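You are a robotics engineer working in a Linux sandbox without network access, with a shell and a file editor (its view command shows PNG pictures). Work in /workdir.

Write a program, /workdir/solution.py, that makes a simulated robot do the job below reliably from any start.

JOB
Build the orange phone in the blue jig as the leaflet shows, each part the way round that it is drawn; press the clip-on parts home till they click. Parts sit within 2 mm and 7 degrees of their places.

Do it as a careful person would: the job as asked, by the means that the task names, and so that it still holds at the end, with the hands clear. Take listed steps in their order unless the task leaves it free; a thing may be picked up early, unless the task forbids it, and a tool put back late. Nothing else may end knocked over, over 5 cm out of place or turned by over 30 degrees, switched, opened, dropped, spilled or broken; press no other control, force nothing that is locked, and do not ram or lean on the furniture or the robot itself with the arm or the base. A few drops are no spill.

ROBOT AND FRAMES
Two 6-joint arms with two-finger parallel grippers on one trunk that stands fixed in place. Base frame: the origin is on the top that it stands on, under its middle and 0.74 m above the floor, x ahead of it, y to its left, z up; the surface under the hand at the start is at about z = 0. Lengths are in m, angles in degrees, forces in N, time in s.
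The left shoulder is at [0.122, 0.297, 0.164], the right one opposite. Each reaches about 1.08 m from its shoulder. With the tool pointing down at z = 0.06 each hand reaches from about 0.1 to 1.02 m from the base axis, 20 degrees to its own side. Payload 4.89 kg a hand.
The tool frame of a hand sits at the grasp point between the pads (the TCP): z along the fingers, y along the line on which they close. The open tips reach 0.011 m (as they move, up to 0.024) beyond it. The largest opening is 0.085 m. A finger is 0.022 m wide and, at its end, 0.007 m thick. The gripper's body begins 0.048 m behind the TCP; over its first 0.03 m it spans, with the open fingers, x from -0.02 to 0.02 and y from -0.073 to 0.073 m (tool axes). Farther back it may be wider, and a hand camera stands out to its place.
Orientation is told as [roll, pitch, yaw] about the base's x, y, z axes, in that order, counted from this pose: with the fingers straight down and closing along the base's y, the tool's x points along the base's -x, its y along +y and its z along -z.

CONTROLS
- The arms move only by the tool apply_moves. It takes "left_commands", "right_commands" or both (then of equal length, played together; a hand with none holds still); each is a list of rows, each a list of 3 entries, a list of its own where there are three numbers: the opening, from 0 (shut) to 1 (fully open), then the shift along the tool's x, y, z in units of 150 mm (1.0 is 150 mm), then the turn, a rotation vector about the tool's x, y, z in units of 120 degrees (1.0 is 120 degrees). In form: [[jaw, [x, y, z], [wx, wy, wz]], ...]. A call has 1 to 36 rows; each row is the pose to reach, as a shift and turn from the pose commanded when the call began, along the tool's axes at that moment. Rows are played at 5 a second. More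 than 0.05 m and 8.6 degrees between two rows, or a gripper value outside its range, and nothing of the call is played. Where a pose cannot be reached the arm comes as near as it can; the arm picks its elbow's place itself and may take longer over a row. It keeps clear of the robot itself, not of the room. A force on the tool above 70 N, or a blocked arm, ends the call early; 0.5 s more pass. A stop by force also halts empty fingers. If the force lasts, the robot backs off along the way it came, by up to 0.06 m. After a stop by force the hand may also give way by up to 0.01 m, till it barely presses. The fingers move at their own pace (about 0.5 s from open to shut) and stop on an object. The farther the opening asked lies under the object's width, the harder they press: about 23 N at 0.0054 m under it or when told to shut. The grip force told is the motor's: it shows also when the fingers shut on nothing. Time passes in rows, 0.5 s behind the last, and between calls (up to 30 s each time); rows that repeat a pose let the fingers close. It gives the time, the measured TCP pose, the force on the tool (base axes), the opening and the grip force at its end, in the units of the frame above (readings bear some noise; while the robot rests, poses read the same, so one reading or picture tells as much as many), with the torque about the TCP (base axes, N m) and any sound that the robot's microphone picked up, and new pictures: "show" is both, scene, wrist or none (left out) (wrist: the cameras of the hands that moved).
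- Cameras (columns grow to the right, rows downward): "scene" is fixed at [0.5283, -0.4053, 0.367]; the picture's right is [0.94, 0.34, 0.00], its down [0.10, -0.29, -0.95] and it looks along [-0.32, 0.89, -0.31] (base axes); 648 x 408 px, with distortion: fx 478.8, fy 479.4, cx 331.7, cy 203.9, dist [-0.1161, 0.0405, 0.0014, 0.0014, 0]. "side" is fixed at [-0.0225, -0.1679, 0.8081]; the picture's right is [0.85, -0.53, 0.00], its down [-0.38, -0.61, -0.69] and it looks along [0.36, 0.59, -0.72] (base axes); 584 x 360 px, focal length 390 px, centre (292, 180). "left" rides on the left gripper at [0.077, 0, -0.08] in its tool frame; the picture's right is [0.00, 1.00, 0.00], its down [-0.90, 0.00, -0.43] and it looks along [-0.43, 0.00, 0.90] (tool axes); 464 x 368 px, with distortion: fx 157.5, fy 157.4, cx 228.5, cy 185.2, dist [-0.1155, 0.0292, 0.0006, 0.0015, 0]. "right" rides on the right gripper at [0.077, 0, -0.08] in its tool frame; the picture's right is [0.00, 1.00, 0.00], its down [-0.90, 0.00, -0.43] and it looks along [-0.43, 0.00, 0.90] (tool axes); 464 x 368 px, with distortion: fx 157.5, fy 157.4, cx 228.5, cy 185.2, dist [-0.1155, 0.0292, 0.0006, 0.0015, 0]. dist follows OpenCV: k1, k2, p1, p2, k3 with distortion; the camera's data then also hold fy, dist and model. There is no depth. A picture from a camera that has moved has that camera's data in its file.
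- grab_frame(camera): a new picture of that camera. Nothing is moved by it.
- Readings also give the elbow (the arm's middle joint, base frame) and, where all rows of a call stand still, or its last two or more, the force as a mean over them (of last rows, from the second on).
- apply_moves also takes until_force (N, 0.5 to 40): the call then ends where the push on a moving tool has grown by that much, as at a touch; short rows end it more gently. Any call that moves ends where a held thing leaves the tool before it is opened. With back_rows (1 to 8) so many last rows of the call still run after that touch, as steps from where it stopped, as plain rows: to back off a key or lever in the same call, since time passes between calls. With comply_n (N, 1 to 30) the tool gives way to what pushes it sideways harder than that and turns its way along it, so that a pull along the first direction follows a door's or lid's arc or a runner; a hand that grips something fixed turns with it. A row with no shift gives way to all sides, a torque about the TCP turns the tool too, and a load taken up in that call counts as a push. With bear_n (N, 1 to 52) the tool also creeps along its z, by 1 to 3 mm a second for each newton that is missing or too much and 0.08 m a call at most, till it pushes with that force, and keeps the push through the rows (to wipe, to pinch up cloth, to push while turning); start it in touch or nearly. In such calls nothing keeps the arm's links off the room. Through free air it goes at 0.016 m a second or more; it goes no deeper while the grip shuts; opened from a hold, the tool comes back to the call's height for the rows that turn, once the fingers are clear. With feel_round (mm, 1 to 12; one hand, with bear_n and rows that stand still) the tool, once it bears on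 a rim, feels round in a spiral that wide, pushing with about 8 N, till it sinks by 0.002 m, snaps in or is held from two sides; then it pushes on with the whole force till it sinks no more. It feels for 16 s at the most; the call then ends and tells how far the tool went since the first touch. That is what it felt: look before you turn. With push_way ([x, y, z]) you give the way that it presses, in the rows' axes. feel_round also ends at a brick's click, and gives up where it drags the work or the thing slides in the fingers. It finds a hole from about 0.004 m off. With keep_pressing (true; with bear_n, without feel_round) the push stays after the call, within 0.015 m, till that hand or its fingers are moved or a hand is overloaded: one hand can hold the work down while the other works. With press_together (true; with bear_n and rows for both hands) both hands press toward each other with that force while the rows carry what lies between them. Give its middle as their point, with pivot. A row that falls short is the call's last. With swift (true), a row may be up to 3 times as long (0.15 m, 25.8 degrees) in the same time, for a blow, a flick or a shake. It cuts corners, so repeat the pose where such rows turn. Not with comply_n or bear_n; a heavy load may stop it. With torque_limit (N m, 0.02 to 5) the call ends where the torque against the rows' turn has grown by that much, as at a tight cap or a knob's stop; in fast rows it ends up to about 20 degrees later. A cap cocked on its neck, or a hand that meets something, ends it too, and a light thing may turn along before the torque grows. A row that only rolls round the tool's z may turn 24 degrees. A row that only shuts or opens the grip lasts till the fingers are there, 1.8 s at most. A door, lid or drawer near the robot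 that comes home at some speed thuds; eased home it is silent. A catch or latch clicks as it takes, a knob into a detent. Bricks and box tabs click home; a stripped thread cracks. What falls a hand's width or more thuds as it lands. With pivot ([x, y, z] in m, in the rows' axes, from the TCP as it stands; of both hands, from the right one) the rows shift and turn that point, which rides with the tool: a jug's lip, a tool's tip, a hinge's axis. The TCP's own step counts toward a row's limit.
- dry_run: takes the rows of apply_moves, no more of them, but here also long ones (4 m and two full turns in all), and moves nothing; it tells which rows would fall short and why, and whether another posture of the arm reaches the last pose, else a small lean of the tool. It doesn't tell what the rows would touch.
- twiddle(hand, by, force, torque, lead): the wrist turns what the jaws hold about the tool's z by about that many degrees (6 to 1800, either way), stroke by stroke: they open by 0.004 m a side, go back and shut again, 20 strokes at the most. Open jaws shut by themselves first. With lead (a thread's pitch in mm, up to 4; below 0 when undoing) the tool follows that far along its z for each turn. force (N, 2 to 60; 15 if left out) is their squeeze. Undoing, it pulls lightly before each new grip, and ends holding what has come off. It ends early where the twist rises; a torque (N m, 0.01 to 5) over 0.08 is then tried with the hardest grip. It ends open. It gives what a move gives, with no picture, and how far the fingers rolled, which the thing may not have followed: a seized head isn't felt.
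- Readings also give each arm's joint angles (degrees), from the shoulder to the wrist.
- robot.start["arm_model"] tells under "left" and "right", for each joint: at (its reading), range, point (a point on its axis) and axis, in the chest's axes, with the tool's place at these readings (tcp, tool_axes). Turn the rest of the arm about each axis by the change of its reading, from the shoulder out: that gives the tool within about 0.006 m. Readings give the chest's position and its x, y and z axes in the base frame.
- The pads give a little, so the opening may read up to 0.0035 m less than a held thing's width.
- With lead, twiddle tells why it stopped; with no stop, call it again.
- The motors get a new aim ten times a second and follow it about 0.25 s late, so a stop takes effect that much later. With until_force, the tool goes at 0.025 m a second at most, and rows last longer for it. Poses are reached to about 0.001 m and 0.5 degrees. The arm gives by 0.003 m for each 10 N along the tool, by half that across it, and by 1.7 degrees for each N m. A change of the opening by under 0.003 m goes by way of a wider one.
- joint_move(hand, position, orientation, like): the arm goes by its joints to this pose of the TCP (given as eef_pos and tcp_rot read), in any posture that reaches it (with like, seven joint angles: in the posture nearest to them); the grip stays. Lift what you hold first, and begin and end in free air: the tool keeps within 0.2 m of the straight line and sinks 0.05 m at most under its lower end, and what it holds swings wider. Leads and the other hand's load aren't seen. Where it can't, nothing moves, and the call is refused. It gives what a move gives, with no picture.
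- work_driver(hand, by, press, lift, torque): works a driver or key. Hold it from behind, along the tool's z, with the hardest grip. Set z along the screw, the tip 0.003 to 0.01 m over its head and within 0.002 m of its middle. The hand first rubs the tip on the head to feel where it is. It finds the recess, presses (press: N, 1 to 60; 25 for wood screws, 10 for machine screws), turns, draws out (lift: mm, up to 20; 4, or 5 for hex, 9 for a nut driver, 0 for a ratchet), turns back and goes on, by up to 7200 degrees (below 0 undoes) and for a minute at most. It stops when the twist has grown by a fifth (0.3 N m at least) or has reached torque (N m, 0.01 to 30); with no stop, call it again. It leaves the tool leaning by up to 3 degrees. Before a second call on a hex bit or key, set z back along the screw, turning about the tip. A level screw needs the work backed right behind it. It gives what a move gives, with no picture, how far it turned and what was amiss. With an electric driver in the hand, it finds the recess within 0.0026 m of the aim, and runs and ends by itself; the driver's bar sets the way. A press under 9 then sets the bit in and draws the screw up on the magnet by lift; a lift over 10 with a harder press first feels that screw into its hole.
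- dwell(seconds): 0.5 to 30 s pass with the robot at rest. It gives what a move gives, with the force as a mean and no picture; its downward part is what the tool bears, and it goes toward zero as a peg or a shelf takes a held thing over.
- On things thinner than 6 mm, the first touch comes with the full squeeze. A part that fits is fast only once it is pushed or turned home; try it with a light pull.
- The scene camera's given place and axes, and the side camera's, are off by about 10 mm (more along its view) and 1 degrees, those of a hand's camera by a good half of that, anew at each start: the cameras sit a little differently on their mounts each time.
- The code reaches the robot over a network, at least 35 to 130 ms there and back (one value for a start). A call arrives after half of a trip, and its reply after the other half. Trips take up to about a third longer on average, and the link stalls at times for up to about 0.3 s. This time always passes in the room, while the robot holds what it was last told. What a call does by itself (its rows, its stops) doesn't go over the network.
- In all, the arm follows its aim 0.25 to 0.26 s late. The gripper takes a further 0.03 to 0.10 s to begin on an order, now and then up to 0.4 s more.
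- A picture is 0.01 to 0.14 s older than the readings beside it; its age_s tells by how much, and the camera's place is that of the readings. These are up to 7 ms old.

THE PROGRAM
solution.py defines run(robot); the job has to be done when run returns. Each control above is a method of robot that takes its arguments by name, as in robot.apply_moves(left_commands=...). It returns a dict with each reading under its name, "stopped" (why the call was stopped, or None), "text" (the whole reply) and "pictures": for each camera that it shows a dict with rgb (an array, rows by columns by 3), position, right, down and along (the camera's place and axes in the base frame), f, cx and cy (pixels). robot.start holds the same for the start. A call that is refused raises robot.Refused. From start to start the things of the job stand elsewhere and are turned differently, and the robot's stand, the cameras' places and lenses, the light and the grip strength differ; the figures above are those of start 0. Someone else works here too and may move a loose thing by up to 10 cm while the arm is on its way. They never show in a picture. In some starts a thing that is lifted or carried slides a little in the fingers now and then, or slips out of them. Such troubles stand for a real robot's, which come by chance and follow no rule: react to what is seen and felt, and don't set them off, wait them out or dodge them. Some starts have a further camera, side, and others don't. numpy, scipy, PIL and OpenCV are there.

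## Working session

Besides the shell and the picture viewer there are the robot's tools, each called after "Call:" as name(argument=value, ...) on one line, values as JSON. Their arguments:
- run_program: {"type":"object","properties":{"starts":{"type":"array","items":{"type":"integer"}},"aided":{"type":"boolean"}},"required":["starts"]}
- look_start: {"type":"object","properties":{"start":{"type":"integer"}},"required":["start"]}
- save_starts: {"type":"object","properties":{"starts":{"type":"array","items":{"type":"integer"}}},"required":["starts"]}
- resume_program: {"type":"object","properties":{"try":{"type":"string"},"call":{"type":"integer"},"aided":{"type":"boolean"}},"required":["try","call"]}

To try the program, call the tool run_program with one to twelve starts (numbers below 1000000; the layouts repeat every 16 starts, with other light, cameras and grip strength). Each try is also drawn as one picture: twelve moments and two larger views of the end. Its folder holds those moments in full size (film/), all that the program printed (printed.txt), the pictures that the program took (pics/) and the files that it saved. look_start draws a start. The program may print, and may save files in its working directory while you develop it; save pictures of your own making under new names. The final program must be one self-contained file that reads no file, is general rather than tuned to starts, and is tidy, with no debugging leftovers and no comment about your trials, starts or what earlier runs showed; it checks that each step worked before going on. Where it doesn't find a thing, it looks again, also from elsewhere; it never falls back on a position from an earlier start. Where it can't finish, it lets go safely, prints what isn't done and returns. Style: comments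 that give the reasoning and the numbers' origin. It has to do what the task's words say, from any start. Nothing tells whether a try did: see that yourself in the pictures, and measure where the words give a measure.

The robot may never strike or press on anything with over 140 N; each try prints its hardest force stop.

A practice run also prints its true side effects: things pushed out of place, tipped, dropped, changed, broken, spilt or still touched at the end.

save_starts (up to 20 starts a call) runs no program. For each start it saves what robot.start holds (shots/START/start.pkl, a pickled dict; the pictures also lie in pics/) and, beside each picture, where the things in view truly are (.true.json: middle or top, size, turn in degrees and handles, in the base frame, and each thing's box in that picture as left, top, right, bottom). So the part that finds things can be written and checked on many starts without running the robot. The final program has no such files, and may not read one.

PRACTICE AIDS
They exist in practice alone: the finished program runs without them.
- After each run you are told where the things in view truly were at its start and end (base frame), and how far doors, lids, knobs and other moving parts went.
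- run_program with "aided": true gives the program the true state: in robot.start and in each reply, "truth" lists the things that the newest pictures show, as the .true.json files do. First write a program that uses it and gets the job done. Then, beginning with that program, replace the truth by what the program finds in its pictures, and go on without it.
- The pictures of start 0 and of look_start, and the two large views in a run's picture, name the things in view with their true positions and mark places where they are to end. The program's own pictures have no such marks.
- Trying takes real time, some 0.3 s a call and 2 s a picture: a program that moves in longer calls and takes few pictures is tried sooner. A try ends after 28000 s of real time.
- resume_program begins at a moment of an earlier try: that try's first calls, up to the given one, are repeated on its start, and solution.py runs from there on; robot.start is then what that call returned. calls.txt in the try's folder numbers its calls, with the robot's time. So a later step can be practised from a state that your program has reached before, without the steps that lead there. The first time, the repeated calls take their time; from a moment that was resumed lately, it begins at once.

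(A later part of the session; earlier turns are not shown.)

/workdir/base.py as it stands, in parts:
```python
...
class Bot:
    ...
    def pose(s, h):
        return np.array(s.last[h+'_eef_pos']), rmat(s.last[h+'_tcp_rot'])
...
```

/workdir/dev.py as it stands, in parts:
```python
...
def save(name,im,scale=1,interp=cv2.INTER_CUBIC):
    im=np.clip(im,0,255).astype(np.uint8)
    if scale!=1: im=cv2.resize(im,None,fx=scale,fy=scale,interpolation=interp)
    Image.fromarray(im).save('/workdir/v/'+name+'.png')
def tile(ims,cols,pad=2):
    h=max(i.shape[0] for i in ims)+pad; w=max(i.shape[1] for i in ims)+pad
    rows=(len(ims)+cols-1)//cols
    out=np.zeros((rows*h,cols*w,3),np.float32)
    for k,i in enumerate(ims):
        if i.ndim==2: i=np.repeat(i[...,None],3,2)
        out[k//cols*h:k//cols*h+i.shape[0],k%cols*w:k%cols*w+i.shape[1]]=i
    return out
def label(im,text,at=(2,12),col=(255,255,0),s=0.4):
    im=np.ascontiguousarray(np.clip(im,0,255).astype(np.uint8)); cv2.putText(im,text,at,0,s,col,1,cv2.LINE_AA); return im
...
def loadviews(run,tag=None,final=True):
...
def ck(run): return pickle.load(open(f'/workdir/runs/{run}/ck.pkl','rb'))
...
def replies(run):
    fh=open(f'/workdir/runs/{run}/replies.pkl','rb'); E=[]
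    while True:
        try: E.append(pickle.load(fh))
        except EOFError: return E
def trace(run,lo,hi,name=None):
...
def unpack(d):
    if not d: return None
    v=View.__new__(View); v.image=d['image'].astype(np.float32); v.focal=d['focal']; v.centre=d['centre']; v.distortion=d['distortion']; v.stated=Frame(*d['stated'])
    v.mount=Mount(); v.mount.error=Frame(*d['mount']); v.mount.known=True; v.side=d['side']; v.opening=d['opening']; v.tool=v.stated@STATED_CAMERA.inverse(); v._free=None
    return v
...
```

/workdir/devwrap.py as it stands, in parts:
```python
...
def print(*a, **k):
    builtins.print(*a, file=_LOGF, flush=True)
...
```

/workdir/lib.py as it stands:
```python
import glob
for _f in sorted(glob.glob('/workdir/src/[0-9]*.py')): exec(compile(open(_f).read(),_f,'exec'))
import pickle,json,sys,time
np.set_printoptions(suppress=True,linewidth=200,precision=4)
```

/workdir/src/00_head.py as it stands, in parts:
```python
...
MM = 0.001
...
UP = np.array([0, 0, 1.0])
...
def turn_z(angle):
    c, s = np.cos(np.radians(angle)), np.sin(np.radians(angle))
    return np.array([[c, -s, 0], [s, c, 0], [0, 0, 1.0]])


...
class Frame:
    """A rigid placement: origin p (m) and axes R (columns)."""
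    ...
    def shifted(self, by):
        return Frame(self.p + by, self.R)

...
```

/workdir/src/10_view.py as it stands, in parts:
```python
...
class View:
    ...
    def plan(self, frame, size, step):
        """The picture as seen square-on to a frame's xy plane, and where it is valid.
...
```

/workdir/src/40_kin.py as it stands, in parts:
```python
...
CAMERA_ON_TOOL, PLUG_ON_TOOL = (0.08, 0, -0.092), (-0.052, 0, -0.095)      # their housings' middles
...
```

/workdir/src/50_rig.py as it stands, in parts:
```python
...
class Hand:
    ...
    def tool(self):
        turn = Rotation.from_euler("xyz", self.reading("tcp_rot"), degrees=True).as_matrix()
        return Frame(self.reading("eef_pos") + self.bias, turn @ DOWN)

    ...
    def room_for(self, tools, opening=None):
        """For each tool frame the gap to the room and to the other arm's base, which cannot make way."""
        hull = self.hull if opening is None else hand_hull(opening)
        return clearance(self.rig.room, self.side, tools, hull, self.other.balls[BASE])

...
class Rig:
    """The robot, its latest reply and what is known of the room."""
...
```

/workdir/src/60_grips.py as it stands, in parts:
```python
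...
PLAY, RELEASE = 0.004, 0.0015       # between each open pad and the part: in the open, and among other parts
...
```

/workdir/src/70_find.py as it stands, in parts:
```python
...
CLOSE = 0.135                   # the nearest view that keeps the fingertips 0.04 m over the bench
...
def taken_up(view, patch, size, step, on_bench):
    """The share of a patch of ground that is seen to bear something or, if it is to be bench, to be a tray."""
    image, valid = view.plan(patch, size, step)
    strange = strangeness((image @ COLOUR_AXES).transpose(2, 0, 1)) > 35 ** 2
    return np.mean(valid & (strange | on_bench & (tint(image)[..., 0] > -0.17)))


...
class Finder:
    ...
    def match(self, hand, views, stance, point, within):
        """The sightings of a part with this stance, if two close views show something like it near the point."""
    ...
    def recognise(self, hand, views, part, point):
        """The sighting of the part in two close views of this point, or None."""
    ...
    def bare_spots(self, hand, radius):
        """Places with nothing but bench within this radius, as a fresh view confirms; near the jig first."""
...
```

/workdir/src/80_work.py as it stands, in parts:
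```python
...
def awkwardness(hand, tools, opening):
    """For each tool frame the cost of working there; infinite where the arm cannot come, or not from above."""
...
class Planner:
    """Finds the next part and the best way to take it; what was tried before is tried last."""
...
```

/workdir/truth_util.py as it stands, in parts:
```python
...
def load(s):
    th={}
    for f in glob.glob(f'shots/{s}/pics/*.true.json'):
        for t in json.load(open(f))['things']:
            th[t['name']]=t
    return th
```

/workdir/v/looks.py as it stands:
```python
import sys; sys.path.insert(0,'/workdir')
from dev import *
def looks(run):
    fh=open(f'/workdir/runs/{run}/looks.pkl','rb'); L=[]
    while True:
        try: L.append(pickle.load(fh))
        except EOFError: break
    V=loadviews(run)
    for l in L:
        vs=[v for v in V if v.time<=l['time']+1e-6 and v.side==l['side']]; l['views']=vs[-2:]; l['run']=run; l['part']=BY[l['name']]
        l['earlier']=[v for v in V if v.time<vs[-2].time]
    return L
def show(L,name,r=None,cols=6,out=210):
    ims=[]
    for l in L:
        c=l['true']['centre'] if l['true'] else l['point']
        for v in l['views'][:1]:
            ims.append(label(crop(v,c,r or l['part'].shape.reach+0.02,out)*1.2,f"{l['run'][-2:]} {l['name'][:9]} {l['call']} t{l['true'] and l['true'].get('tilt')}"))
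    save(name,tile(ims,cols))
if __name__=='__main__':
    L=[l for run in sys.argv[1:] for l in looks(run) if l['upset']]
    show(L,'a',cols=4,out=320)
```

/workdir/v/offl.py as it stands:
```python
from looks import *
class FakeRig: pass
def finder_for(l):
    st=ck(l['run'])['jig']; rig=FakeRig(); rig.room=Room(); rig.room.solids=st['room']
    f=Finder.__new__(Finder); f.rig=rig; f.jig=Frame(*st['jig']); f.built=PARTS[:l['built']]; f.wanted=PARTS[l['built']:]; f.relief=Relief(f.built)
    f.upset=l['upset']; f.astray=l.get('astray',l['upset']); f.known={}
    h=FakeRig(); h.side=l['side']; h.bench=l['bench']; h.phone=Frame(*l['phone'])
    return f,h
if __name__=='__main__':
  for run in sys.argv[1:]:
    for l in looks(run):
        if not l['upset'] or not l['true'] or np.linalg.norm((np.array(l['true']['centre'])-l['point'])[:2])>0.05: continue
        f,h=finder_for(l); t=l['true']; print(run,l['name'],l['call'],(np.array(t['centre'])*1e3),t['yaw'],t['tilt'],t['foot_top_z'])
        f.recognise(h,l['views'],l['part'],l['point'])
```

```bash
cd /workdir; cat dev.py | head -80; cat src/35_parts.py
```

```text
from lib import *
from PIL import Image
def save(name,im,scale=1,interp=cv2.INTER_CUBIC):
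    im=np.clip(im,0,255).astype(np.uint8)
    if scale!=1: im=cv2.resize(im,None,fx=scale,fy=scale,interpolation=interp)
    Image.fromarray(im).save('/workdir/v/'+name+'.png')
def tile(ims,cols,pad=2):
    h=max(i.shape[0] for i in ims)+pad; w=max(i.shape[1] for i in ims)+pad
    rows=(len(ims)+cols-1)//cols
    out=np.zeros((rows*h,cols*w,3),np.float32)
    for k,i in enumerate(ims):
        if i.ndim==2: i=np.repeat(i[...,None],3,2)
        out[k//cols*h:k//cols*h+i.shape[0],k%cols*w:k%cols*w+i.shape[1]]=i
    return out
def label(im,text,at=(2,12),col=(255,255,0),s=0.4):
    im=np.ascontiguousarray(np.clip(im,0,255).astype(np.uint8)); cv2.putText(im,text,at,0,s,col,1,cv2.LINE_AA); return im
def startof(s): return pickle.load(open(f'/workdir/shots/{s}/start.pkl','rb'))
def views_of(path,mounts=None,tags=None):
    mounts=mounts or {s:Mount() for s in SIDE}
    out=[]
    for tag,side,r in pickle.load(open(path,'rb')):
        if tags is None or tag in tags:
            v=View(r['pictures'][side],mounts[side],side,r[side+'_gripper_width']); v.tag=tag; v.reply=r; out.append(v)
    return out
def mount9():
    m=Mount(); m.error=Frame(np.array([3.42,-8.44,2.32])*MM,turn_by([-0.17,-0.04,-0.36])); m.known=True
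    return {'right':m,'left':Mount()}
def ortho(V,F,size,st,n=6,steep=0.0,power=2):
    g=[]
    for v in V:
        d=unit(v.camera.p-F.p)@F.R[:,2]
        g.append(v.grain(F.p) if d>steep else 1)
    idx=np.argsort(g)[:n]
    acc=np.zeros((*size,3));W=np.zeros(size)
    for i in idx:
        if g[i]>=1: continue
        im,ok=V[i].plan(F,size,st); w=ok/(g[i]*1e3)**power
        acc+=im*w[...,None];W+=w
    return acc/(W[...,None]+1e-9)
def crop(v,p,r=0.015,out=200):
    c=v.project(np.array(p)); d=np.linalg.norm(np.array(p)-v.camera.p)
    half=max(np.abs(v.project(np.array(p)+r*v.camera.R[:,:2].T)-c).max(),6)
    s=out/2/half
    M=np.array([[s,0,out/2-s*c[0]],[0,s,out/2-s*c[1]]])
    return cv2.warpAffine(v.image,M,(out,out),flags=cv2.INTER_CUBIC)
P9={'jack':(0.273,-0.345,.018),'earpiece':(0.335,-0.345,.018),'finger':(0.397,-0.344,.017),'selfie':(0.459,-0.344,.018),
       'copper':(0.459,-0.282,.017),'motor':(0.397,-0.282,.018),'camcover':(0.335,-0.283,.018),'speaker':(0.273,-0.283,.018),
       'maincam':(0.272,-0.221,.018),'square':(0.334,-0.221,.017),'pedestal':(0.397,-0.221,.013),'wide':(0.458,-0.22,.018),
       'card':(0.147,-0.117,.004),'port':(0.282,0.143,.016)}
def gridded(im,st,every=5,gain=1):
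    """im rows along x, cols along y -> shown with x to the right, y up"""
    im=np.clip(im.transpose(1,0,2)[::-1]*gain,0,255).astype(np.uint8).copy(); H,W=im.shape[:2]
    px=lambda x:(W-1)/2+x*MM/st; py=lambda y:(H-1)/2-y*MM/st
    for x in range(-120,121,every):
        for y in range(-120,121,every):
            c=(int(round(px(x))),int(round(py(y))))
            if 0<=c[0]<W and 0<=c[1]<H: cv2.circle(im,c,1,(0,255,255) if x%10==0 and y%10==0 else (255,255,255),-1 )
        if x%10==0: im=label(im,str(x),(int(px(x))-8,H-3),s=0.35); im=label(im,str(x),(1,int(py(x))+4),s=0.35)
    return im
def sweep(V,F,size,st,zs,n=8):
    g=[v.grain(F.p) if unit(v.camera.p-F.p)[2]>0.6 else 1 for v in V]; idx=[i for i in np.argsort(g)[:n] if g[i]<1.0e-3]
    out=[]
    for z in zs:
        ims=[];oks=[]
        for i in idx:
            im,ok=V[i].plan(Frame([*F.p[:2],z],F.R),size,st); im=np.log(im+10); im=cv2.GaussianBlur(im,(0,0),0.3e-3/st)-cv2.GaussianBlur(im,(0,0),1e-3/st); ims.append(im*ok[...,None])
        out.append((np.sum(ims,0)**2).sum()/(np.array(ims)**2).sum()/len(idx))
    return zs[np.argmax(out)],max(out),len(idx)
def loadviews(run,tag=None,final=True):
    out=[]; fh=open(f'/workdir/runs/{run}/views.pkl','rb'); E=[]
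    while True:
        try: E.append(pickle.load(fh))
        except EOFError: break
    mounts={}
    for e in E:
        m=mounts.setdefault(e['side'],Mount()); m.error=Frame(*e['mount']); m.known=True
    try:
        for side,h in list(ck(run).values())[-1]['hands'].items(): mounts.setdefault(side,Mount()).error=Frame(*h['mount'])
    except FileNotFoundError: pass
    for e in E:
# ----------------------------------------------------------------------------------------------
# The jig and the parts. All sizes are in mm, measured in close pictures of the hand cameras.
# ----------------------------------------------------------------------------------------------
CORNERS = [(i, j) for i in BOTH for j in BOTH]


def rim(outline, bottom, top, colour="black", closed=True):
    """The thin walls round a pocket. They lean outward, so they funnel a part in."""
    walls = []
    for a, b in zip(outline[:None if closed else -1], np.roll(outline, -1, 0)):
        out = unit(np.array([b[1] - a[1], a[0] - b[0]]))
        foot = np.array([a, b, b + 0.7 * out, a + 0.7 * out])
        walls += solid(foot + 0.45 * out, bottom, top, colour, foot)
    return walls


def block(length, width, height, colour, *details):
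    return Shape(height, solid(box(0, 0, length, width), 0, height, colour), *details)


def bracket(length, *details):
    """A thin plate on two legs."""
    legs = [solid(box(0, s * 27.5, length - 2, 1), 0, 8, "leg") for s in BOTH]
    return Shape(8.8, *legs, solid(box(0, 0, length, 56.7), 8, 8.8, "black"), *details)


JIG_PAD = 15.8
JIG = Shape(
    7.9, solid(box(0, 0, 198, 111, 6), 0, 7.9, "blue"), mark(np.array([[-82, 10], [-96.3, 0], [-82, -10]]), 7.9, "red"),
    solid(box(0, 0, 133, 49), 7.9, JIG_PAD, "black"), mark(box(0, -46, 108, 8), 7.9, "text"),
    *[solid(disc(91 * i, 47 * j, 6.3), 7.9, 9, "steel") + solid(box(60.5 * i, 33.5 * j, 18, 4), 7.9, 20.7, "white")
      + solid(box(71.5 * i, 22.2 * j, 4, 18), 7.9, 20.7, "white") for i, j in CORNERS])

PLATE, POSTS, BOARD = 3.3, 5.0, 6.2         # heights of the frame's floor, its posts and the boards' faces
FRAME = Shape(
    PLATE, solid(box(0, 0, 138, 62, 5), 0, 1.6, "glass"), solid(box(0, 0, 133.7, 57.8, 4), 1.6, PLATE, "plate"),
    mark(np.array([[-32.5, -2], [-39.7, -7], [-32.5, -12]]), PLATE, "red"),
    *[rim(outline, PLATE, 5.3) for outline in (box(-57.5, -17, 13.6, 9.6), box(-58.5, 0, 9.6, 13.6), box(-58.5, 17, 10.6, 10.6),
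                                               box(54, 16.5, 17.6, 17.6), disc(54, -19.5, 11.6))],
    *[rim(([17, 0] + [i, j] * np.array([[24.3, 17.3], [24.3, 26.3], [15.3, 26.3]]))[::i * j], PLATE, 5.3, closed=False)
      for i, j in CORNERS],
    *[solid(disc(x, y, 4.6), PLATE, POSTS, "post") for x, y in ((-45, 21), (-29.5, 0), (-14, -21), (48, 3), (60, 3))],
    *[solid(disc(x, y, 4.6), PLATE, POSTS, "gold") + solid(disc(x, y, 0.8), POSTS, 7.5, "gold", disc(x, y, 2))
      for x, y in ((-45, -21), (-14, 21), (48, -8), (60, -8))])

MAIN_BOARD = block(
    38.6, 52.8, 1.2, "board", *[mark(disc(15.3 * s, 20.7 * s, 2.7), 1.2, "hole") for s in BOTH],
    rim(box(-10.5, 16.5, 14.4, 14.4), 1.2, 3), rim(box(-10.5, 0, 11.4, 11.4), 1.2, 3),
    rim(box(8.5, -9.5, 14.2, 8.2), 1.2, 3, "steel"), solid(box(14.5, -21, 4, 8), 1.2, 2.5, "white"),
    *[mark(outline, 1.2, "gold") for outline in (box(-10.5, 16.5, 9, 3), box(-10.5, 0, 6, 3), box(8, 6.5, 18, 18),
                                                 box(-7.5, -16, 10, 12), *[box(x, -9.5, 1.2, 5) for x in (4.5, 8.5, 12.5)])],
    solid(box(8, 6.5, 16, 16), 1.2, 3, "black"), solid(box(-7.5, -16, 8, 10), 1.2, 3, "black"))

PORT_BOARD = block(
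    19.8, 17.6, 1.2, "navy", *[mark(disc(6 * s, -5, 2.8), 1.2, "hole") for s in BOTH],
    solid(box(-5.5, 3.1, 4, 8), 1.2, 2.5, "white"), solid(box(6.3, 3.1, 7.1, 8.6), 1.2, 4.3, "steel"))

LINK_STRIP = Shape(
    1.7, solid(np.array([[-10, -14.1], [10, 7.1], [10, 14.1], [-10, -7.1]]), 1, 1.7, "orange"),
    *[solid(box(20 * s, 10.6 * s, 20.3, 7), 1, 1.7, "orange") + solid(box(31.75 * s, 10.6 * s, 6, 9), 0, 2.2, "black")
      + mark(box(31.75 * s, 10.6 * s, 5, 7.4), 2.2, "steel") for s in BOTH], sag=1)

BACK_COVER = Shape(
    13.5, solid(box(0, 0, 138, 62, 5), 0, 13.5, "orange"), rim(box(-40, 8.25, 15.3, 33.4), 13.5, 14.9, "rust"),
    *[mark(disc(x, y, diameter), 13.5, "hole") for x, y, diameter in ((-40, 16.5, 9.8), (-40, 0, 8.6), (-20.5, 0, 13.8))],
    mark(box(24, 0, 44, 12), 13.5, "text"))


class Part:
    """A part and its place in the phone.

    place: x, y and the foot's height in the frame's axes. symmetry: the turn (degrees) after which it
    looks the same, 0 if round. sides: length, width and top of the faces that the pads can hold.
    presses: the spots (x, y, height) on which it is pressed home. clips: whether it clicks in.
    handles: where a thin part can be held when it lies flat (x, y, the tips' height, width, way of closing).
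    """

    def __init__(self, name, shape, place, symmetry, sides, presses=None, clips=False, handles=()):
        self.name, self.shape, self.symmetry, self.clips, self.handles = name, shape, symmetry, clips, handles
        self.place = Frame(np.array(place) * MM)
        self.sides = np.array(sides) * MM
        self.thin = sides[2] < 3                # the fingertips have to reach below its foot
        self.long = bool(shape.reach > 0.02)
        self.presses = np.array(presses) * MM if presses else np.array([[0, 0, shape.height]])

    @cached_property
    def tumbled(self):
        """The part as it may lie after a fall: face down, or on a side that is not too narrow to stand on."""
        ways = []
        for turn in ([180, 0, 0], [90, 0, 0], [0, 90, 0])[:1 if self.thin else 2 if self.symmetry < 180 else 3]:
            shape = self.shape.tumbled(turn_by(turn))
            sides = np.ptp(shape.points, axis=0) / MM
            if shape.reach < 0.036 and sides[2] < 5 * sides[:2].min():      # longer things do not turn over
                ways.append(Part(self.name, shape, (0, 0, 0), self.symmetry if turn[0] == 180 else 360, sides))
        return ways


def shield(length, width, colour, hole_x, hole_y):
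    return block(length, width, 3.9, colour, *[mark(disc(hole_x * i, hole_y * j, 1.15), 3.9, "black") for i, j in CORNERS])


# In the leaflet's order. Within a step, each part comes while the fingers still have room beside it.
PARTS = [
    Part("phone frame", FRAME, (0, 0, 0), 360, (138, 62, 1.6), [(10, 0, PLATE)],
         handles=[(x, 0, 1.2, 57.8, 90) for x in (0, -20, 20, -39, 39)]),
    Part("headphone jack", block(12.6, 8.6, 5, "red", *[mark(box(0, 2 * s, 9, 1.1), 5, "gold") for s in BOTH]),
         (-57.5, -17, PLATE), 180, (12.6, 8.6, 5)),
    Part("earpiece", block(8.6, 12.6, 5, "white", mark(box(0, 0, 4, 9, 1.7), 5, "grey")),
         (-58.5, 0, PLATE), 180, (8.6, 12.6, 5)),
    Part("selfie camera", block(9.6, 9.6, 4.7, "purple", solid(disc(0, 0, 6.5), 4.7, 4.9, "black")),
         (-58.5, 17, PLATE), 90, (9.6, 9.6, 4.7)),
    Part("vibration motor", Shape(4, solid(disc(0, 0, 10.6), 0, 4, "steel"), mark(disc(0, 0, 8.4), 4, "azure")),
         (54, -19.5, PLATE + 0.5), 0, (10.6, 10.6, 4)),
    Part("loudspeaker", block(16.6, 16.6, 5, "black", mark(disc(0, 0, 13), 5, "grey")),
         (54, 16.5, PLATE), 90, (16.6, 16.6, 5)),
    Part("main board", MAIN_BOARD, (-29.5, 0, POSTS), 360, (38.6, 52.8, 1.1), [(4, 0, 3)], handles=[(-10.5, 27, 1.2, 16.7, 0)]),
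    Part("port board", PORT_BOARD, (54, -3, POSTS), 360, (19.8, 99, 1.2), [(5, 3, 4.3)], handles=[(6.3, 3.1, 1.2, 8.6, 90)]),
    Part("wide camera", block(10.6, 10.6, 4.3, "brass", solid(disc(0, 0, 7.7), 4.3, 5.8, "black")),
         (-40, 0, BOARD), 90, (10.6, 10.6, 4.2), clips=True),
    Part("main camera", block(13.6, 13.6, 4.2, "black", solid(disc(0, 0, 9.4), 4.2, 5.7, "ring"), mark(disc(0, 0, 5.5), 5.7, "lens")),
         (-40, 16.5, BOARD), 90, (13.6, 13.6, 4.2), clips=True),
    Part("square shield", shield(17.7, 17.7, "steel", 4.5, 4.5), (-21.5, 6.5, BOARD), 90, (17.7, 17.7, 3.9), clips=True),
    Part("card reader", block(13.8, 7.9, 3.8, "yellow", mark(box(0, 0, 9, 4.9), 3.8, "steel")),
         (-21, -9.5, BOARD), 180, (13.8, 7.9, 3.8), clips=True),
    Part("copper shield", shield(9.8, 11.8, "copper", 2.5, 3), (-37, -16, BOARD), 180, (9.8, 11.8, 3.9), clips=True),
    Part("battery", block(47.4, 51.6, 5.3, "teal", mark(box(-19.6, 0, 7.1, 50.6), 5.3, "cream"),
                          mark(box(4, -1, 33.5, 41), 5.3, "text")),
         (17, 0, PLATE), 360, (47.4, 51.6, 5.3)),
    Part("link strip", LINK_STRIP, (16.75, -10.5, 7.6), 180, (69.5, 99, 2), [(31.75 * s, 10.6 * s, 2.2) for s in BOTH],
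         clips=True, handles=[(0, 0, 0, 69.5, 0), *[(31.75 * s, 10.6 * s, 0, 9, 90) for s in BOTH]]),
    Part("large bracket", bracket(38.7, mark(disc(-10.5, 16.5, 11.8), 8.8, "hole"), mark(disc(-10.5, 0, 10), 8.8, "hole"),
                                  mark(box(8, 21, 12, 3), 8.8, "gold"), mark(box(8, -19, 12, 8), 8.8, "gold"),
                                  rim(disc(8.9, 0, 12.5), 8.8, 10.3, "ring")),
         (-29.5, 0, PLATE), 360, (38.7, 56.7, 8.8), [(4, 0, 10.3)], clips=True),
    Part("small bracket", bracket(18.8, *[mark(box(0, 18 * s, 12, 6), 8.8, "gold") for s in BOTH]),
         (54, 0, PLATE), 180, (18.8, 56.7, 8.8), clips=True),
    Part("fingerprint reader", Shape(3.9, solid(disc(0, 0, 11.7), 0, 3.9, "green"), mark(disc(0, 0, 11.7), 3.9, "steel"),
                                     mark(disc(0, 0, 9.4), 3.91, "green")),
         (-20.6, 0, PLATE + 8.8), 0, (11.7, 11.7, 3.9)),
    Part("back cover", BACK_COVER, (0, 0, 2.5), 360, (138, 62, 13.5), [(0, 0, 13.5)], clips=True),
    Part("camera cover", Shape(3.9, solid(box(0, 0, 14.7, 32.6, 2), 0, 3.9, "slate"),
                               *[mark(disc(0, 8.2 * s, 8.6), 3.9, "ring") + mark(disc(0, 8.2 * s, 5.5), 3.91, "lens") for s in BOTH]),
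         (-40, 8.25, 16), 180, (14.7, 32.6, 3.9), clips=True),
]


def assembly(parts):
    """The shape of these parts in their places."""
    solids = [(part.place(top), part.place(foot), colour) for part in parts for top, foot, colour in part.shape.solids]
    return Shape(POSTS, solids)
```

```bash
cd /workdir/v; sed -n 80,120p ../dev.py; cat > t8.py <<'E'
from offl import *
def setup(run,call):
    l=[l for l in looks(run) if l['call']==call][0]; f,h=finder_for(l)
    class Rob: start=replies(run)[call-1][3]; Refused=Exception
    rig=Rig(Rob); rig.room=f.rig.room; f.rig=rig
    st=ck(run)['jig']
    for s,d in st['hands'].items(): rig.hands[s].bench=d['bench']; rig.hands[s].phone=Frame(*d['phone']); rig.hands[s].mount.error=Frame(*d['mount'])
    f.overview=loadviews(run)[:22]
    hand=rig.hands[l['side']]
    seen=f.recognise(hand,l['views'],l['part'],l['point'])
    return l,f,hand,seen
def showplans(plans,n=6):
    for p in plans[:n]: print(p.hand.side,'c',p.grip.closing,'l',p.grip.lean,p.lean,p.play,'blind',p.blind,'ferry',p.ferry,'feel',p.grip.by_feel,round(p.cost,1),(p.tool.p*1e3).round(1), 'short',round(p.grip.short*1e3,1), p.grip.below_foot)
if __name__=='__main__':
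    l,f,hand,seen=setup('042_start93',466); P=Planner(f)
    for h in P.hands:
        plans=sorted(P.plans(h,seen),key=lambda p:p.cost); showplans(plans,4); showplans([p for p in plans if not p.ferry],3)
    trace('042_start93',466,480)
    V=[v for v in loadviews('042_start93') if v.tag=='main camera'][:8]
    save('a',tile([label(v.image,str(v.by[1:4])) for v in V],3))
E
python3 t8.py
```

```text
    for e in E:
        if tag is None or e['tag']==tag or e['tag'] in (tag if isinstance(tag,(list,tuple)) else ()):
            pic=dict(e['pic']); pic['rgb']=cv2.imdecode(pic['rgb'],1)
            v=View(pic,mounts[e['side']],e['side'],e['opening']); v.tag=e['tag']; v.by=e['by']; v.time=e['time']; out.append(v)
    return out
def ck(run): return pickle.load(open(f'/workdir/runs/{run}/ck.pkl','rb'))
def rundir(n): return glob.glob(f'/workdir/runs/{n:03d}_*')[0].split('/')[-1]
BY={p.name:p for p in PARTS}
def replies(run):
    fh=open(f'/workdir/runs/{run}/replies.pkl','rb'); E=[]
    while True:
        try: E.append(pickle.load(fh))
        except EOFError: return E
def trace(run,lo,hi,name=None):
    for n,tag,kw,r in replies(run):
        if lo<=n<=hi:
            side='left' if 'left_commands' in kw else 'right'; rows=kw.get(side+'_commands',[])
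            T=Frame(r[side+'_eef_pos'],Rotation.from_euler('xyz',r[side+'_tcp_rot'],degrees=True).as_matrix()@DOWN)
            tr=r.get('truth') or []; tr=tr.get('things',tr) if isinstance(tr,dict) else tr
            t=[t for t in tr if t['name'].endswith(name or tag)]
            rel=f"rel {(T.inverse()(t[0]['centre'])*1e3).round(1)} yaw {wrap(t[0]['yaw']-T.yaw):.0f} tilt {t[0].get('tilt')}" if t else ''
            print(n,side[0],len(rows),{k:v for k,v in kw.items() if 'commands' not in k and k!='push_way'},f"t{r['time_s']:.1f}",(T.p*1e3).round(1),f"w{r[side+'_gripper_width']*1e3:.1f} f{r[side+'_gripper_force']}",np.array(r[side+'_force']),rel,(r['stopped'] or '')[:16])
def unpack(d):
    if not d: return None
    v=View.__new__(View); v.image=d['image'].astype(np.float32); v.focal=d['focal']; v.centre=d['centre']; v.distortion=d['distortion']; v.stated=Frame(*d['stated'])
    v.mount=Mount(); v.mount.error=Frame(*d['mount']); v.mount.known=True; v.side=d['side']; v.opening=d['opening']; v.tool=v.stated@STATED_CAMERA.inverse(); v._free=None
    return v
def loadpairs(path='/workdir/v/pairs.pkl'):
    D=pickle.load(open(path,'rb'))
    for d in D: d['views']=[unpack(v) for v in d['views']]; d['hover']=unpack(d['hover']); d['part']=BY[d['name']]; d['c']=np.array(d['true']['centre'])
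    return D
  left seen [0: [108.4  -4.5  12.1] 9 tilt 0.0 0.82 0.83]
left c 0 l -42 -42 0.004 blind False ferry True feel False 5.8 [118.8  -2.8  38.1] short 2.5 False
left c 180 l 42 42 0.004 blind False ferry True feel False 5.8 [118.8  -2.8  38.1] short 2.5 False
left c 180 l -42 -42 0.004 blind False ferry True feel False 6.0 [120.3  -2.6  38.1] short 2.0 False
left c 0 l 42 42 0.004 blind False ferry True feel False 6.0 [120.3  -2.6  38.1] short 2.0 False
left c 180 l 42 42 0.004 blind False ferry False feel False 9.0 [118.8  -2.8  38.1] short 2.5 False
left c 0 l -32 -32 0.004 blind False ferry False feel False 11.6 [114.3  -3.5  39.1] short 2.4 False
left c 180 l 32 32 0.004 blind False ferry False feel False 11.6 [114.3  -3.5  39.1] short 2.4 False
right c 180 l 42 42 0.004 blind False ferry True feel False 5.9 [118.8  -2.8  38.1] short 2.5 False
right c 0 l -42 -42 0.004 blind False ferry True feel False 5.9 [118.8  -2.8  38.1] short 2.5 False
right c 0 l 42 42 0.004 blind False ferry True feel False 6.1 [120.3  -2.6  38.1] short 2.0 False
right c 180 l -42 -42 0.004 blind False ferry True feel False 6.1 [120.3  -2.6  38.1] short 2.0 False
right c 0 l 42 42 0.004 blind False ferry False feel False 9.0 [120.3  -2.6  38.1] short 2.0 False
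right c 180 l -42 -42 0.004 blind False ferry False feel False 9.0 [120.3  -2.6  38.1] short 2.0 False
right c 180 l 42 42 0.004 blind False ferry False feel False 9.1 [118.8  -2.8  38.1] short 2.5 False
466 l 1 {'show': 'wrist'} t726.9 [ 64.6 -75.8  67.7] w0.0 f18.2 [ 1.   0.5 -0.7] rel [73.  43.  51.7] yaw -171 tilt 0 
467 l 14 {} t730.8 [432.6 113.9  84.8] w0.0 f18.4 [-0.6 -0.4 -0.8] rel [-118.5 -324.    69. ] yaw -171 tilt 0 
468 l 1 {'show': 'wrist'} t731.6 [432.5 113.5  84.7] w0.0 f18.3 [-0.3 -0.8 -0.8] rel [-118.2 -323.9   68.7] yaw -171 tilt 0 
469 l 7 {} t733.6 [238.2  68.5  85.7] w0.0 f18.3 [-0.4 -0.9 -0.6] rel [ -72.3 -129.9   69.3] yaw -171 tilt 0 
470 l 1 {'show': 'wrist'} t734.5 [238.5  68.4  85.8] w0.0 f18.5 [ 0.4 -0.7 -0.2] rel [ -72.1 -130.1   69.8] yaw -171 tilt 0 
471 l 7 {} t736.7 [434.8  49.2  86.4] w0.0 f18.2 [ 0.3  0.2 -0.6] rel [ -54.  -326.4   70.9] yaw -171 tilt 0 
472 l 1 {'show': 'wrist'} t737.5 [434.3  49.1  86.6] w0.0 f18.5 [-0.2  0.2 -0.3] rel [ -53.8 -326.    70.6] yaw -171 tilt 0 
473 l 5 {} t739.3 [432.5 179.6  85.8] w0.0 f18.5 [ 0.7  0.8 -0.3] rel [-184.2 -323.5   70.1] yaw -171 tilt 0 
474 l 1 {'show': 'wrist'} t740.1 [432.5 179.7  85.8] w0.0 f18.3 [ 0.1 -0.2 -0.1] rel [-184.2 -323.5   70.4] yaw -171 tilt 0 
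475 l 14 {} t743.7 [111.9 -76.5  68.2] w0.0 f18.0 [-1.2 -0.5  0.1] rel [73.7 -4.4 51.9] yaw -171 tilt 0 
476 l 1 {'show': 'wrist'} t744.6 [112.2 -76.4  68.3] w0.0 f18.5 [-0.6 -0.1  1.3] rel [73.6 -4.6 52. ] yaw -171 tilt 0 
477 l 3 {} t745.8 [ 63.9 -76.9  67.7] w0.0 f18.4 [-0.6  0.4  0.2] rel [74.3 43.5 51.6] yaw -171 tilt 0 
478 l 1 {'show': 'wrist'} t746.6 [ 64.2 -76.8  67.7] w0.0 f18.1 [0.9 0.3 0.1] rel [74.2 43.4 51.4] yaw -171 tilt 0 
479 l 14 {} t750.5 [433.6 113.4  84.8] w0.0 f17.9 [ 1.1 -0.5 -0.2] rel [-117.7 -325.    69.4] yaw -171 tilt 0 
480 l 1 {'show': 'wrist'} t751.3 [433.3 113.4  84.7] w0.0 f19.1 [ 0.5 -0.8  0.7] rel [-117.9 -324.7   69.1] yaw -171 tilt 0 
```

View /workdir/v/a.png

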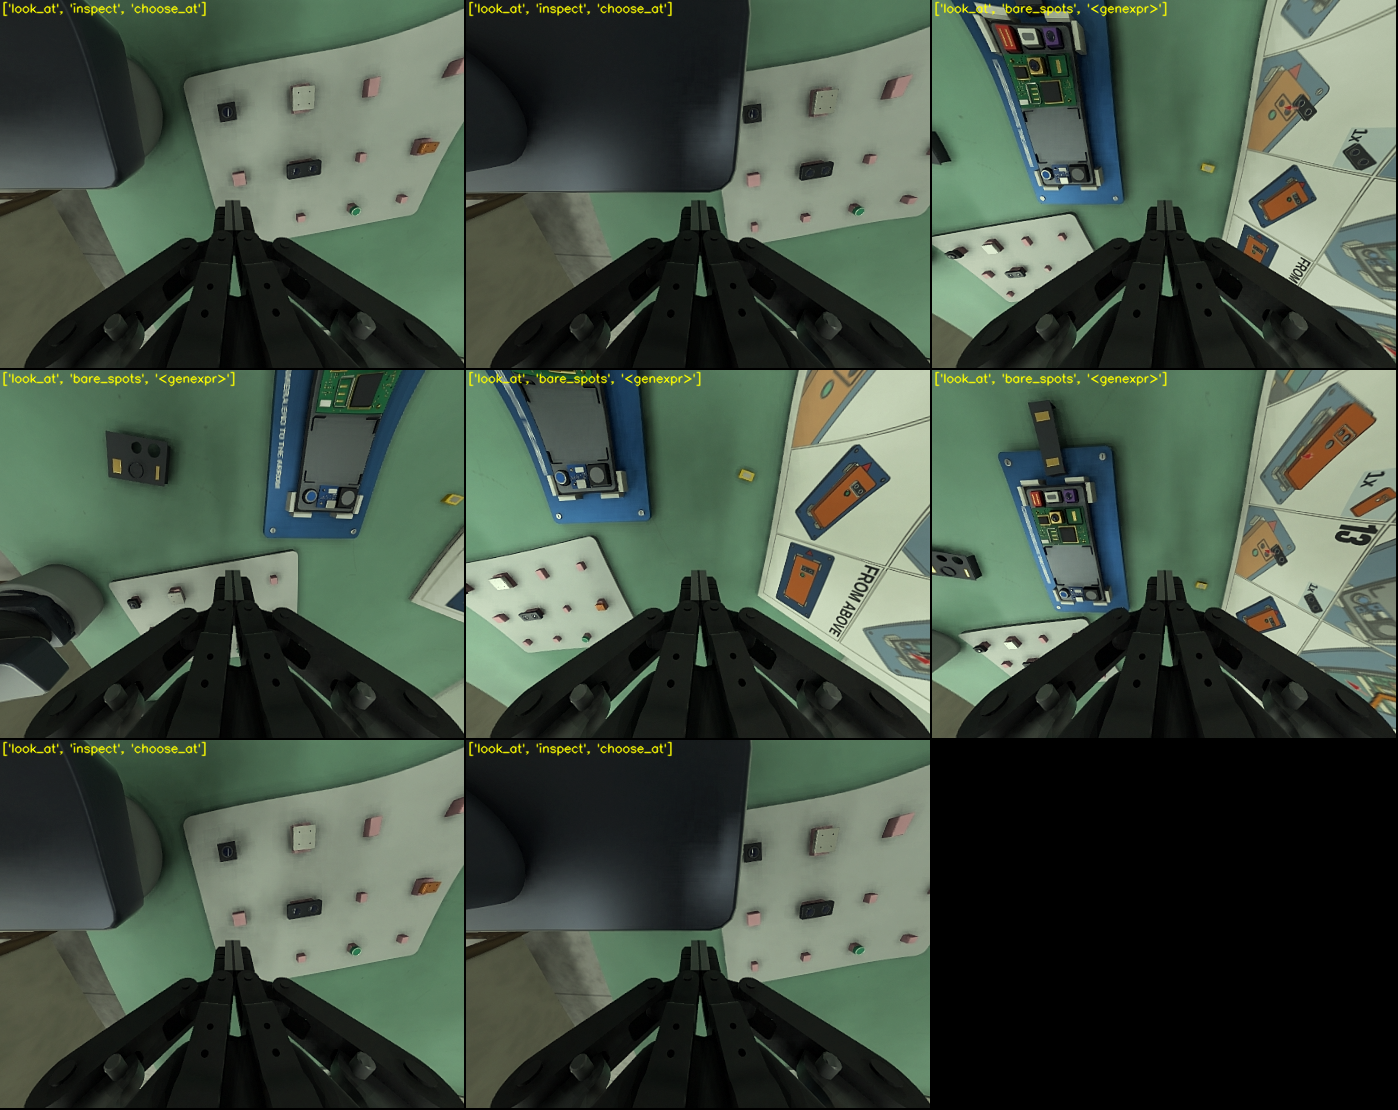

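```bash
cd /workdir/v; cat > t9.py <<'E'
from t8 import *
l,f,hand,seen=setup('042_start93',466); P=Planner(f)
plans=sorted(P.plans(hand,seen),key=lambda p:p.cost); plan=plans[0]
V=[v for v in loadviews('042_start93') if v.tag=='main camera'][2:6]
it=iter(V)
def la(point,d,hands=None):
    v=next(it); print('spot',point.round(3), taken_up(v, Frame(point), (25, 25), (d-CLOSE) / 15, True)); return v
f.rig.look_at=la
shape, rolled = plan.stance.shape, Frame(R=plan.rolled(plan.lean))
lowest = rolled(np.vstack([shape.points, plan.grip.tips]))[:, 2].min()
for spot in f.bare_spots(hand, shape.reach+0.025):
    goals=[Frame(spot - lowest * UP, turn_z(hand.phone.yaw + turn)) @ rolled for turn in range(0, 360, 45)]
    tools=[goal @ plan.grip.tool for goal in goals]
    print(awkwardness(hand, tools, plan.grip.width + 2 * PLAY), hand.room_for(tools,0.02), [t([CAMERA_ON_TOOL, PLUG_ON_TOOL])[:,2].round(3) for t in tools[:1]])
print(plan.tool([CAMERA_ON_TOOL, PLUG_ON_TOOL]))
E
python3 t9.py; grep -n "ON_TOOL" ../src/*.py; cat ../src/40_kin.py
```

```text
  left seen [0: [108.4  -4.5  12.1] 9 tilt 0.0 0.82 0.83]
spot [ 0.43   0.185 -0.001] 0.0
[inf inf inf inf inf inf inf inf] [-0.0483 -0.0158  0.0441 -1.      0.0655  0.0607  0.0449 -0.014 ] [array([0.04 , 0.131])]
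spot [ 0.235  0.14  -0.001] 0.0
[inf inf inf inf inf inf inf inf] [ 0.121   0.0903 -1.     -1.     -1.      0.0342  0.0899 -1.    ] [array([0.04 , 0.131])]
spot [ 0.43   0.12  -0.001] 0.0
[inf inf inf inf inf inf inf inf] [-0.0478 -0.0153  0.0446  0.0592  0.0719  0.0612  0.0454 -0.0135] [array([0.04 , 0.131])]
spot [ 0.43   0.25  -0.001] 0.0
[inf inf inf inf inf inf inf inf] [-1.     -0.0163  0.0436 -1.     -1.      0.0602  0.0445 -0.0145] [array([0.04 , 0.131])]
[[0.2383 0.0161 0.0529]
 [0.1434 0.0011 0.1434]]
../src/40_kin.py:11:CAMERA_ON_TOOL, PLUG_ON_TOOL = (0.08, 0, -0.092), (-0.052, 0, -0.095)      # their housings' middles
../src/40_kin.py:21:            [0, -0.04, -0.08, 0.027], [*CAMERA_ON_TOOL, 0.022], [0.055, 0, -0.105, 0.015], [*PLUG_ON_TOOL, 0.025]]
../src/80_work.py:32:    ends = np.array([tool([CAMERA_ON_TOOL, PLUG_ON_TOOL]) for tool in tools])
# ----------------------------------------------------------------------------------------------
# The arms' geometry, and paths that keep them clear of the room and of each other
# ----------------------------------------------------------------------------------------------
# Link sizes are those of robot.start["arm_model"]; the right arm mirrors the left one in y.
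SHOULDER = np.array([0.06, 0.42, 0.164])
UPPER_ARM, FOREARM, WRIST_LINK, TOOL_LENGTH = 0.425, 0.392, 0.100, 0.242
UPPER_OFFSET, FOREARM_OFFSET, TOOL_OFFSET = 0.138, 0.007, 0.134
SIDE = {"left": 1.0, "right": -1.0}
OTHER = {"left": "right", "right": "left"}
DOWN = np.diag([-1.0, 1.0, -1.0])                 # the tool's axes at roll = pitch = yaw = 0
CAMERA_ON_TOOL, PLUG_ON_TOOL = (0.08, 0, -0.092), (-0.052, 0, -0.095)      # their housings' middles
MARGIN = 0.008                                    # least gap between the arm's hull and anything else
SHY = 0.014                                       # the robot itself refuses to come nearer to its own body


def hand_hull(opening, load=()):
    """Balls (x, y, z, radius; tool axes) that cover a hand and what it holds."""
    # Toward its own body the robot reckons with the open linkage at any opening, as dry_run tells.
    reckoned = [[0, s * 0.07, -0.056, 0.02] for s in BOTH]
    body = [[0, 0, -0.135, 0.042], [0, 0, -0.10, 0.042], [0, 0, -0.065, 0.033], [0, 0.04, -0.08, 0.027],
            [0, -0.04, -0.08, 0.027], [*CAMERA_ON_TOOL, 0.022], [0.055, 0, -0.105, 0.015], [*PLUG_ON_TOOL, 0.025]]
    # The linkage spans 0.073 m a side when open and about 0.055 m when shut.
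    finger, knuckle = opening / 2 + 0.005, 0.033 + 0.2 * opening
    fingers = [[0, s * y, z, r] for s in BOTH
               for y, z, r in ((finger, 0.005, 0.013), (finger + 0.006, -0.022, 0.018), (knuckle, -0.052, 0.023))]
    return np.array([*reckoned, *body, *fingers, *load])


def chain(points, radius, count):
    """Balls along the straight line between two points."""
    a, b = np.array(points, float)
    return [[*(a + t * (b - a)), radius] for t in np.linspace(0, 1, count)]


# The mast between the arms as the fixed cameras show it: foot, plate, leaning pole and head.
MAST_BALLS = np.array(
    chain([(0, 0, 0.02), (0, 0, 0.06)], 0.055, 2) + chain([(-0.10, 0, 0.095), (0.072, 0, 0.095)], 0.028, 8)
    + chain([(0, 0, 0.11), (-0.16, 0, 0.75)], 0.02, 30) + chain([(-0.16, 0, 0.78), (-0.16, 0, 0.9)], 0.025, 4)
    + chain([(-0.13, -0.11, 0.9), (-0.13, 0.11, 0.9)], 0.06, 5))


def tool_frame(p, yaw, lean=(0, 0, 0)):
    """The tool at p pointing down with this yaw, then leaned by a rotation vector in its own axes."""
    return Frame(p, turn_z(yaw) @ DOWN @ turn_by(lean))


def posture(side, tools, hull=()):
    """Inverse kinematics of one arm, elbow up, for a list of tool frames.

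    Returns the balls that cover the arm (poses x balls x 4), how many degrees are left to the
    nearest joint limit (below 0: out of reach), and heading and roll of the first and last joint.
    """
    mirror = np.array([1.0, SIDE[side], 1.0])
    p = np.array([t.p for t in tools]) * mirror
    R = np.array([t.R for t in tools]) * mirror[:, None] * mirror
    axis = R[:, :, 2]
    wrist = p - TOOL_LENGTH * axis
    out = wrist[:, :2] - SHOULDER[:2]
    distance = np.linalg.norm(out, axis=1)
    heading = np.arctan2(out[:, 1], out[:, 0]) + np.arcsin(np.minimum(1, TOOL_OFFSET / distance))
    ahead = np.stack([np.cos(heading), np.sin(heading), 0 * heading], 1)
    outward = np.stack([-np.sin(heading), np.cos(heading), 0 * heading], 1)
    link = unit(np.cross(axis, outward))
    hub = wrist - WRIST_LINK * link
    reach, rise = np.sum((hub - SHOULDER) * ahead, 1), hub[:, 2] - SHOULDER[2]
    cosine = (reach ** 2 + rise ** 2 - UPPER_ARM ** 2 - FOREARM ** 2) / (2 * UPPER_ARM * FOREARM)
    bend = np.arccos(np.clip(cosine, -1, 1))
    lift = np.arctan2(reach, rise) - np.arctan2(FOREARM * np.sin(bend), UPPER_ARM + FOREARM * np.cos(bend))
    roll = np.degrees(np.arctan2(np.sum(axis * np.cross(link, R[:, :, 0]), 1), -np.sum(link * R[:, :, 0], 1)))
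    # Bent by under 12 degrees the elbow is too near to stretched; past 159 the wrist nears the upper arm.
    slack = np.min([np.degrees(bend) - 12, 158.5 - np.degrees(bend), 174 - abs(roll),
                    165 - abs(np.degrees(heading)), 1000 * (distance - TOOL_OFFSET - 0.02)], 0)

    elbow = SHOULDER + UPPER_ARM * (np.sin(lift)[:, None] * ahead + np.cos(lift)[:, None] * [0, 0, 1])
    shoulder = SHOULDER + 0 * p
    fore = hub + (TOOL_OFFSET - FOREARM_OFFSET) * outward
    tubes = [(shoulder - [0, 0, 0.13], shoulder + [0, 0, 0.01], 0.068, 3),
             (shoulder - 0.07 * outward, shoulder - 0.158 * outward, 0.062, 3),
             (shoulder - UPPER_OFFSET * outward, elbow - UPPER_OFFSET * outward, 0.054, 11),
             (elbow - 0.158 * outward, elbow, 0.062, 4),
             (elbow - FOREARM_OFFSET * outward, fore, 0.044, 11),
             (fore + 0.02 * outward, hub, 0.044, 5),
             (hub - 0.02 * link, wrist, 0.044, 4),
             (wrist - 0.02 * axis, wrist + 0.08 * axis, 0.044, 4)]
    balls = [np.c_[a + t * (b - a), np.full(len(p), r)] for a, b, r, n in tubes for t in np.linspace(0, 1, n)]
    balls += [np.c_[p + R @ ball[:3], np.full(len(p), ball[3])] for ball in hull]
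    return np.stack(balls, 1) * [*mirror, 1], slack, np.degrees(heading), roll


# Among an arm's balls: its base, base to upper arm, wrist and hand, the linkage as the robot reckons it.
BASE, TRUNK, HAND, RECKONED = slice(0, 3), slice(0, 17), slice(37, None), slice(45, 47)


def ball_gap(a, b):
    """Least gap between two sets of balls, for each pose of the first."""
    squares = sum((a[..., :, None, axis] - b[..., None, :, axis]) ** 2 for axis in range(3))
    return (np.sqrt(squares) - a[..., :, None, 3] - b[..., None, :, 3]).min((-1, -2))


class Room:
    """What stands in the arms' way: convex solids, each a list of planes (outward normal, offset)."""

    def __init__(self):
        self.solids = {}

    def put(self, name, frame, planes):
        normals = unit(np.array([n for n, _ in planes], float)) @ frame.R.T
        points = frame([point for _, point in planes])
        self.solids[name] = (normals, np.sum(normals * points, 1))

    def hides(self, eye, point):
        """Whether a solid stands between the eye and the point, or round the point."""
        ray = np.linspace(eye, point, 30)
        return any(np.all(ray @ normals.T < offsets - 0.01, 1).any() for normals, offsets in self.solids.values())

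    def gap(self, balls):
        moving = np.delete(balls, np.r_[BASE, RECKONED], 1)
        gap = np.minimum(ball_gap(moving, MAST_BALLS), ball_gap(balls[:, HAND], balls[:, TRUNK]) - SHY)
        for normals, offsets in self.solids.values():
            outside = (moving[..., :3] @ normals.T - offsets).max(-1) - moving[..., 3]
            gap = np.minimum(gap, outside.min(1))
        return gap


def lean_of(tool):
    """The tool's lean, as tool_frame takes it."""
    tilt = np.cross([0, 0, -1], tool.R[:, 2])
    return np.degrees(np.arcsin(np.linalg.norm(tilt))) * tool.R.T @ tilt / (np.linalg.norm(tilt) + 1e-12)


def blend(side, start, goal, swing):
    """Tool frames from start to goal, at most 0.01 m and 2 degrees apart.

    The tool goes straight, or with swing in an arc round the shoulder. It turns the way that keeps
    the last joint within its range.
    """
    _, _, heading, roll = posture(side, [start, goal])
    leans = [lean_of(start), lean_of(goal)]
    yaw = SIDE[side] * (heading + roll)
    yaw += wrap(np.array([yaw_of(t.R @ turn_by(-lean) @ DOWN) for t, lean in zip((start, goal), leans)]) - yaw)
    centre = SHOULDER[:2] * [1, SIDE[side]]
    ends = [complex(*(t.p[:2] - centre)) for t in (start, goal)]
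    sweep = np.angle(ends[1] / ends[0])
    length = np.linalg.norm(goal.p - start.p) + swing * 0.5 * abs(sweep) * max(map(abs, ends))
    turn = abs(yaw[1] - yaw[0]) + np.linalg.norm(leans[1] - leans[0])
    frames = []
    for t in np.linspace(0, 1, 2 + int(max(length / 0.01, turn / 2))):
        p = start.p + t * (goal.p - start.p)
        if swing:
            z = ends[0] * np.exp(1j * sweep * t) * (1 + t * (abs(ends[1] / ends[0]) - 1))
            p[:2] = centre + [z.real, z.imag]
        frames.append(tool_frame(p, yaw[0] + t * (yaw[1] - yaw[0]), leans[0] + t * (leans[1] - leans[0])))
    return frames


def polar_tool(side, heading, reach, z, roll=0.0):
    """The upright tool for a heading of the first joint, a reach along it and a roll of the last."""
    c, s = np.cos(np.radians(heading)), np.sin(np.radians(heading))
    x, y = SHOULDER[0] + reach * c + TOOL_OFFSET * s, SHOULDER[1] + reach * s - TOOL_OFFSET * c
    return tool_frame([x, SIDE[side] * y, z], SIDE[side] * (heading + roll))


def clearance(room, side, tools, hull, other=None):
    """For each tool frame the arm's least gap to the room and the other arm; -1 where out of reach."""
    balls, slack, _, _ = posture(side, tools, hull)
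    gap = room.gap(balls)
    if other is not None:
        gap = np.minimum(gap, ball_gap(balls[:, BASE.stop:], other) - SHY)
    return np.where(slack < 0, -1.0, gap)


def find_path(room, side, start, goal, hull, other):
    """A clear path as a list of tool frames, or None. It may be as tight as its own ends are."""
    ends = clearance(room, side, [start, goal], hull, other)
    if ends[1] < 0:
        return None

    def leg(a, b):
        for swing in (False, True):
            frames = blend(side, a, b, swing)
            checked = frames[::-2]
            # Away from its ends the path keeps 0.02 m, since the arm lags and cuts corners.
            needed = np.min([np.full(len(checked), 0.02)] + [
                gap - 0.002 + 0.1 * np.maximum(0, np.linalg.norm([f.p - end.p for f in checked], axis=1) - 0.035)
                for gap, end in zip(np.maximum(ends, -0.05), (start, goal))], 0)
            if np.all(clearance(room, side, checked, hull, other) >= needed):
                return frames
        return None

    direct = leg(start, goal)
    if direct:
        return direct
    _, _, heading, roll = posture(side, [start, goal])
    low, lean = min(start.p[2], goal.p[2]), Frame(R=turn_by((lean_of(start) + lean_of(goal)) / 2))
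    stops = [polar_tool(side, h, r, z, q) @ lean
             for h in np.linspace(heading.min() - 15, heading.max() + 15, 7) for r in (0.25, 0.35, 0.45, 0.55, 0.65)
             for z in (low, low + 0.1, 0.35, 0.5) for q in {roll[0], roll[1], roll.mean()}]
    stops += [end.shifted([dx, 0, dz]) for end in (start, goal) for dx in (0, -0.08) for dz in (0.05, 0.15, 0.3)]
    stops = [s for s, gap in zip(stops, clearance(room, side, stops, hull, other)) if gap > 0.02]
    stops.sort(key=lambda s: np.linalg.norm(s.p - start.p) + np.linalg.norm(s.p - goal.p))
    outward, inward = [], []
    for stop in stops[:80]:
        first, last = leg(start, stop), leg(stop, goal)
        if first and last:
            return first + last[1:]
        outward += [first] * bool(first)
        inward += [last] * bool(last)
    for first in outward[::max(1, len(outward) // 8)]:
        for last in inward[::max(1, len(inward) // 8)]:
            middle = leg(first[-1], last[0])
            if middle:
                return first + middle[1:] + last[1:]
    return None
```

```bash
cd /workdir/v; cat > t10.py <<'E'
from offl import *
import os
out=[]
for run in sorted(os.listdir('/workdir/runs')):
    if not os.path.exists(f'/workdir/runs/{run}/looks.pkl') or not os.path.exists(f'/workdir/runs/{run}/ck.pkl'): continue
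    try: L=looks(run)
    except Exception as e: print(run,e); continue
    for l in L:
        t=l['true']
        if 'shield' in l['name'] and t and np.linalg.norm((np.array(t['centre'])-l['point'])[:2])<0.03 and (t['tilt']<8 or t['tilt']>172):
            l.pop('earlier'); l.pop('all',None)
            out.append(l)
import collections
print(collections.Counter((l['name'],l['true']['tilt']>90) for l in out))
def pack(v): return dict(image=v.image.astype(np.float16),focal=v.focal,centre=v.centre,distortion=v.distortion,stated=(v.stated.p,v.stated.R),mount=(v.mount.error.p,v.mount.error.R),side=v.side,opening=v.opening)
pickle.dump([dict(l,views=[pack(v) for v in l['views']],part=None) for l in out],open('shields.pkl','wb'))
E
time python3 t10.py; ls -la shields.pkl
```

```text
Counter({('copper shield', False): 48, ('square shield', False): 42, ('copper shield', True): 14})
-rw-r--r-- 1 agent agent 213260218 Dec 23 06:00 shields.pkl
real	1m39.279s
user	1m36.665s
sys	0m2.627s
```

```bash
cd /workdir/v; cat > t11.py <<'E'
from offl import *
D=pickle.load(open('shields.pkl','rb'))
for l in D:
    l['views']=[unpack(v) for v in l['views']]; l['part']=BY[l['name']]
    f,h=finder_for(l); found=f.match(h,l['views'],l['part'],l['point'],0.045)
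    l['pose']=(found[0].pose.p,found[0].pose.R) if found else None
    l['crops']=[v.plan(found[0].pose.shifted(3.9*MM*UP),(113,113),0.25*MM) for v in l['views']] if found else None
    l['views']=None; l['part']=None
pickle.dump(D,open('shields2.pkl','wb'))
E
time python3 t11.py; cat > t12.py <<'E'
from offl import *
D=[l for l in pickle.load(open('shields2.pkl','rb')) if l['crops']]
D.sort(key=lambda l:(l['name'],l['true']['tilt']<90))
ims=[label(np.hstack([c[0] for c in l['crops']])*1.1,f"{l['run'][:3]}_{l['run'][-2:]} t{l['true']['tilt']}") for l in D]
save('a',tile(ims[:42],6)); save('b',tile(ims[-36:],6))
E
python3 t12.py
```

```text
real	0m16.088s
user	0m16.076s
sys	0m0.172s
```

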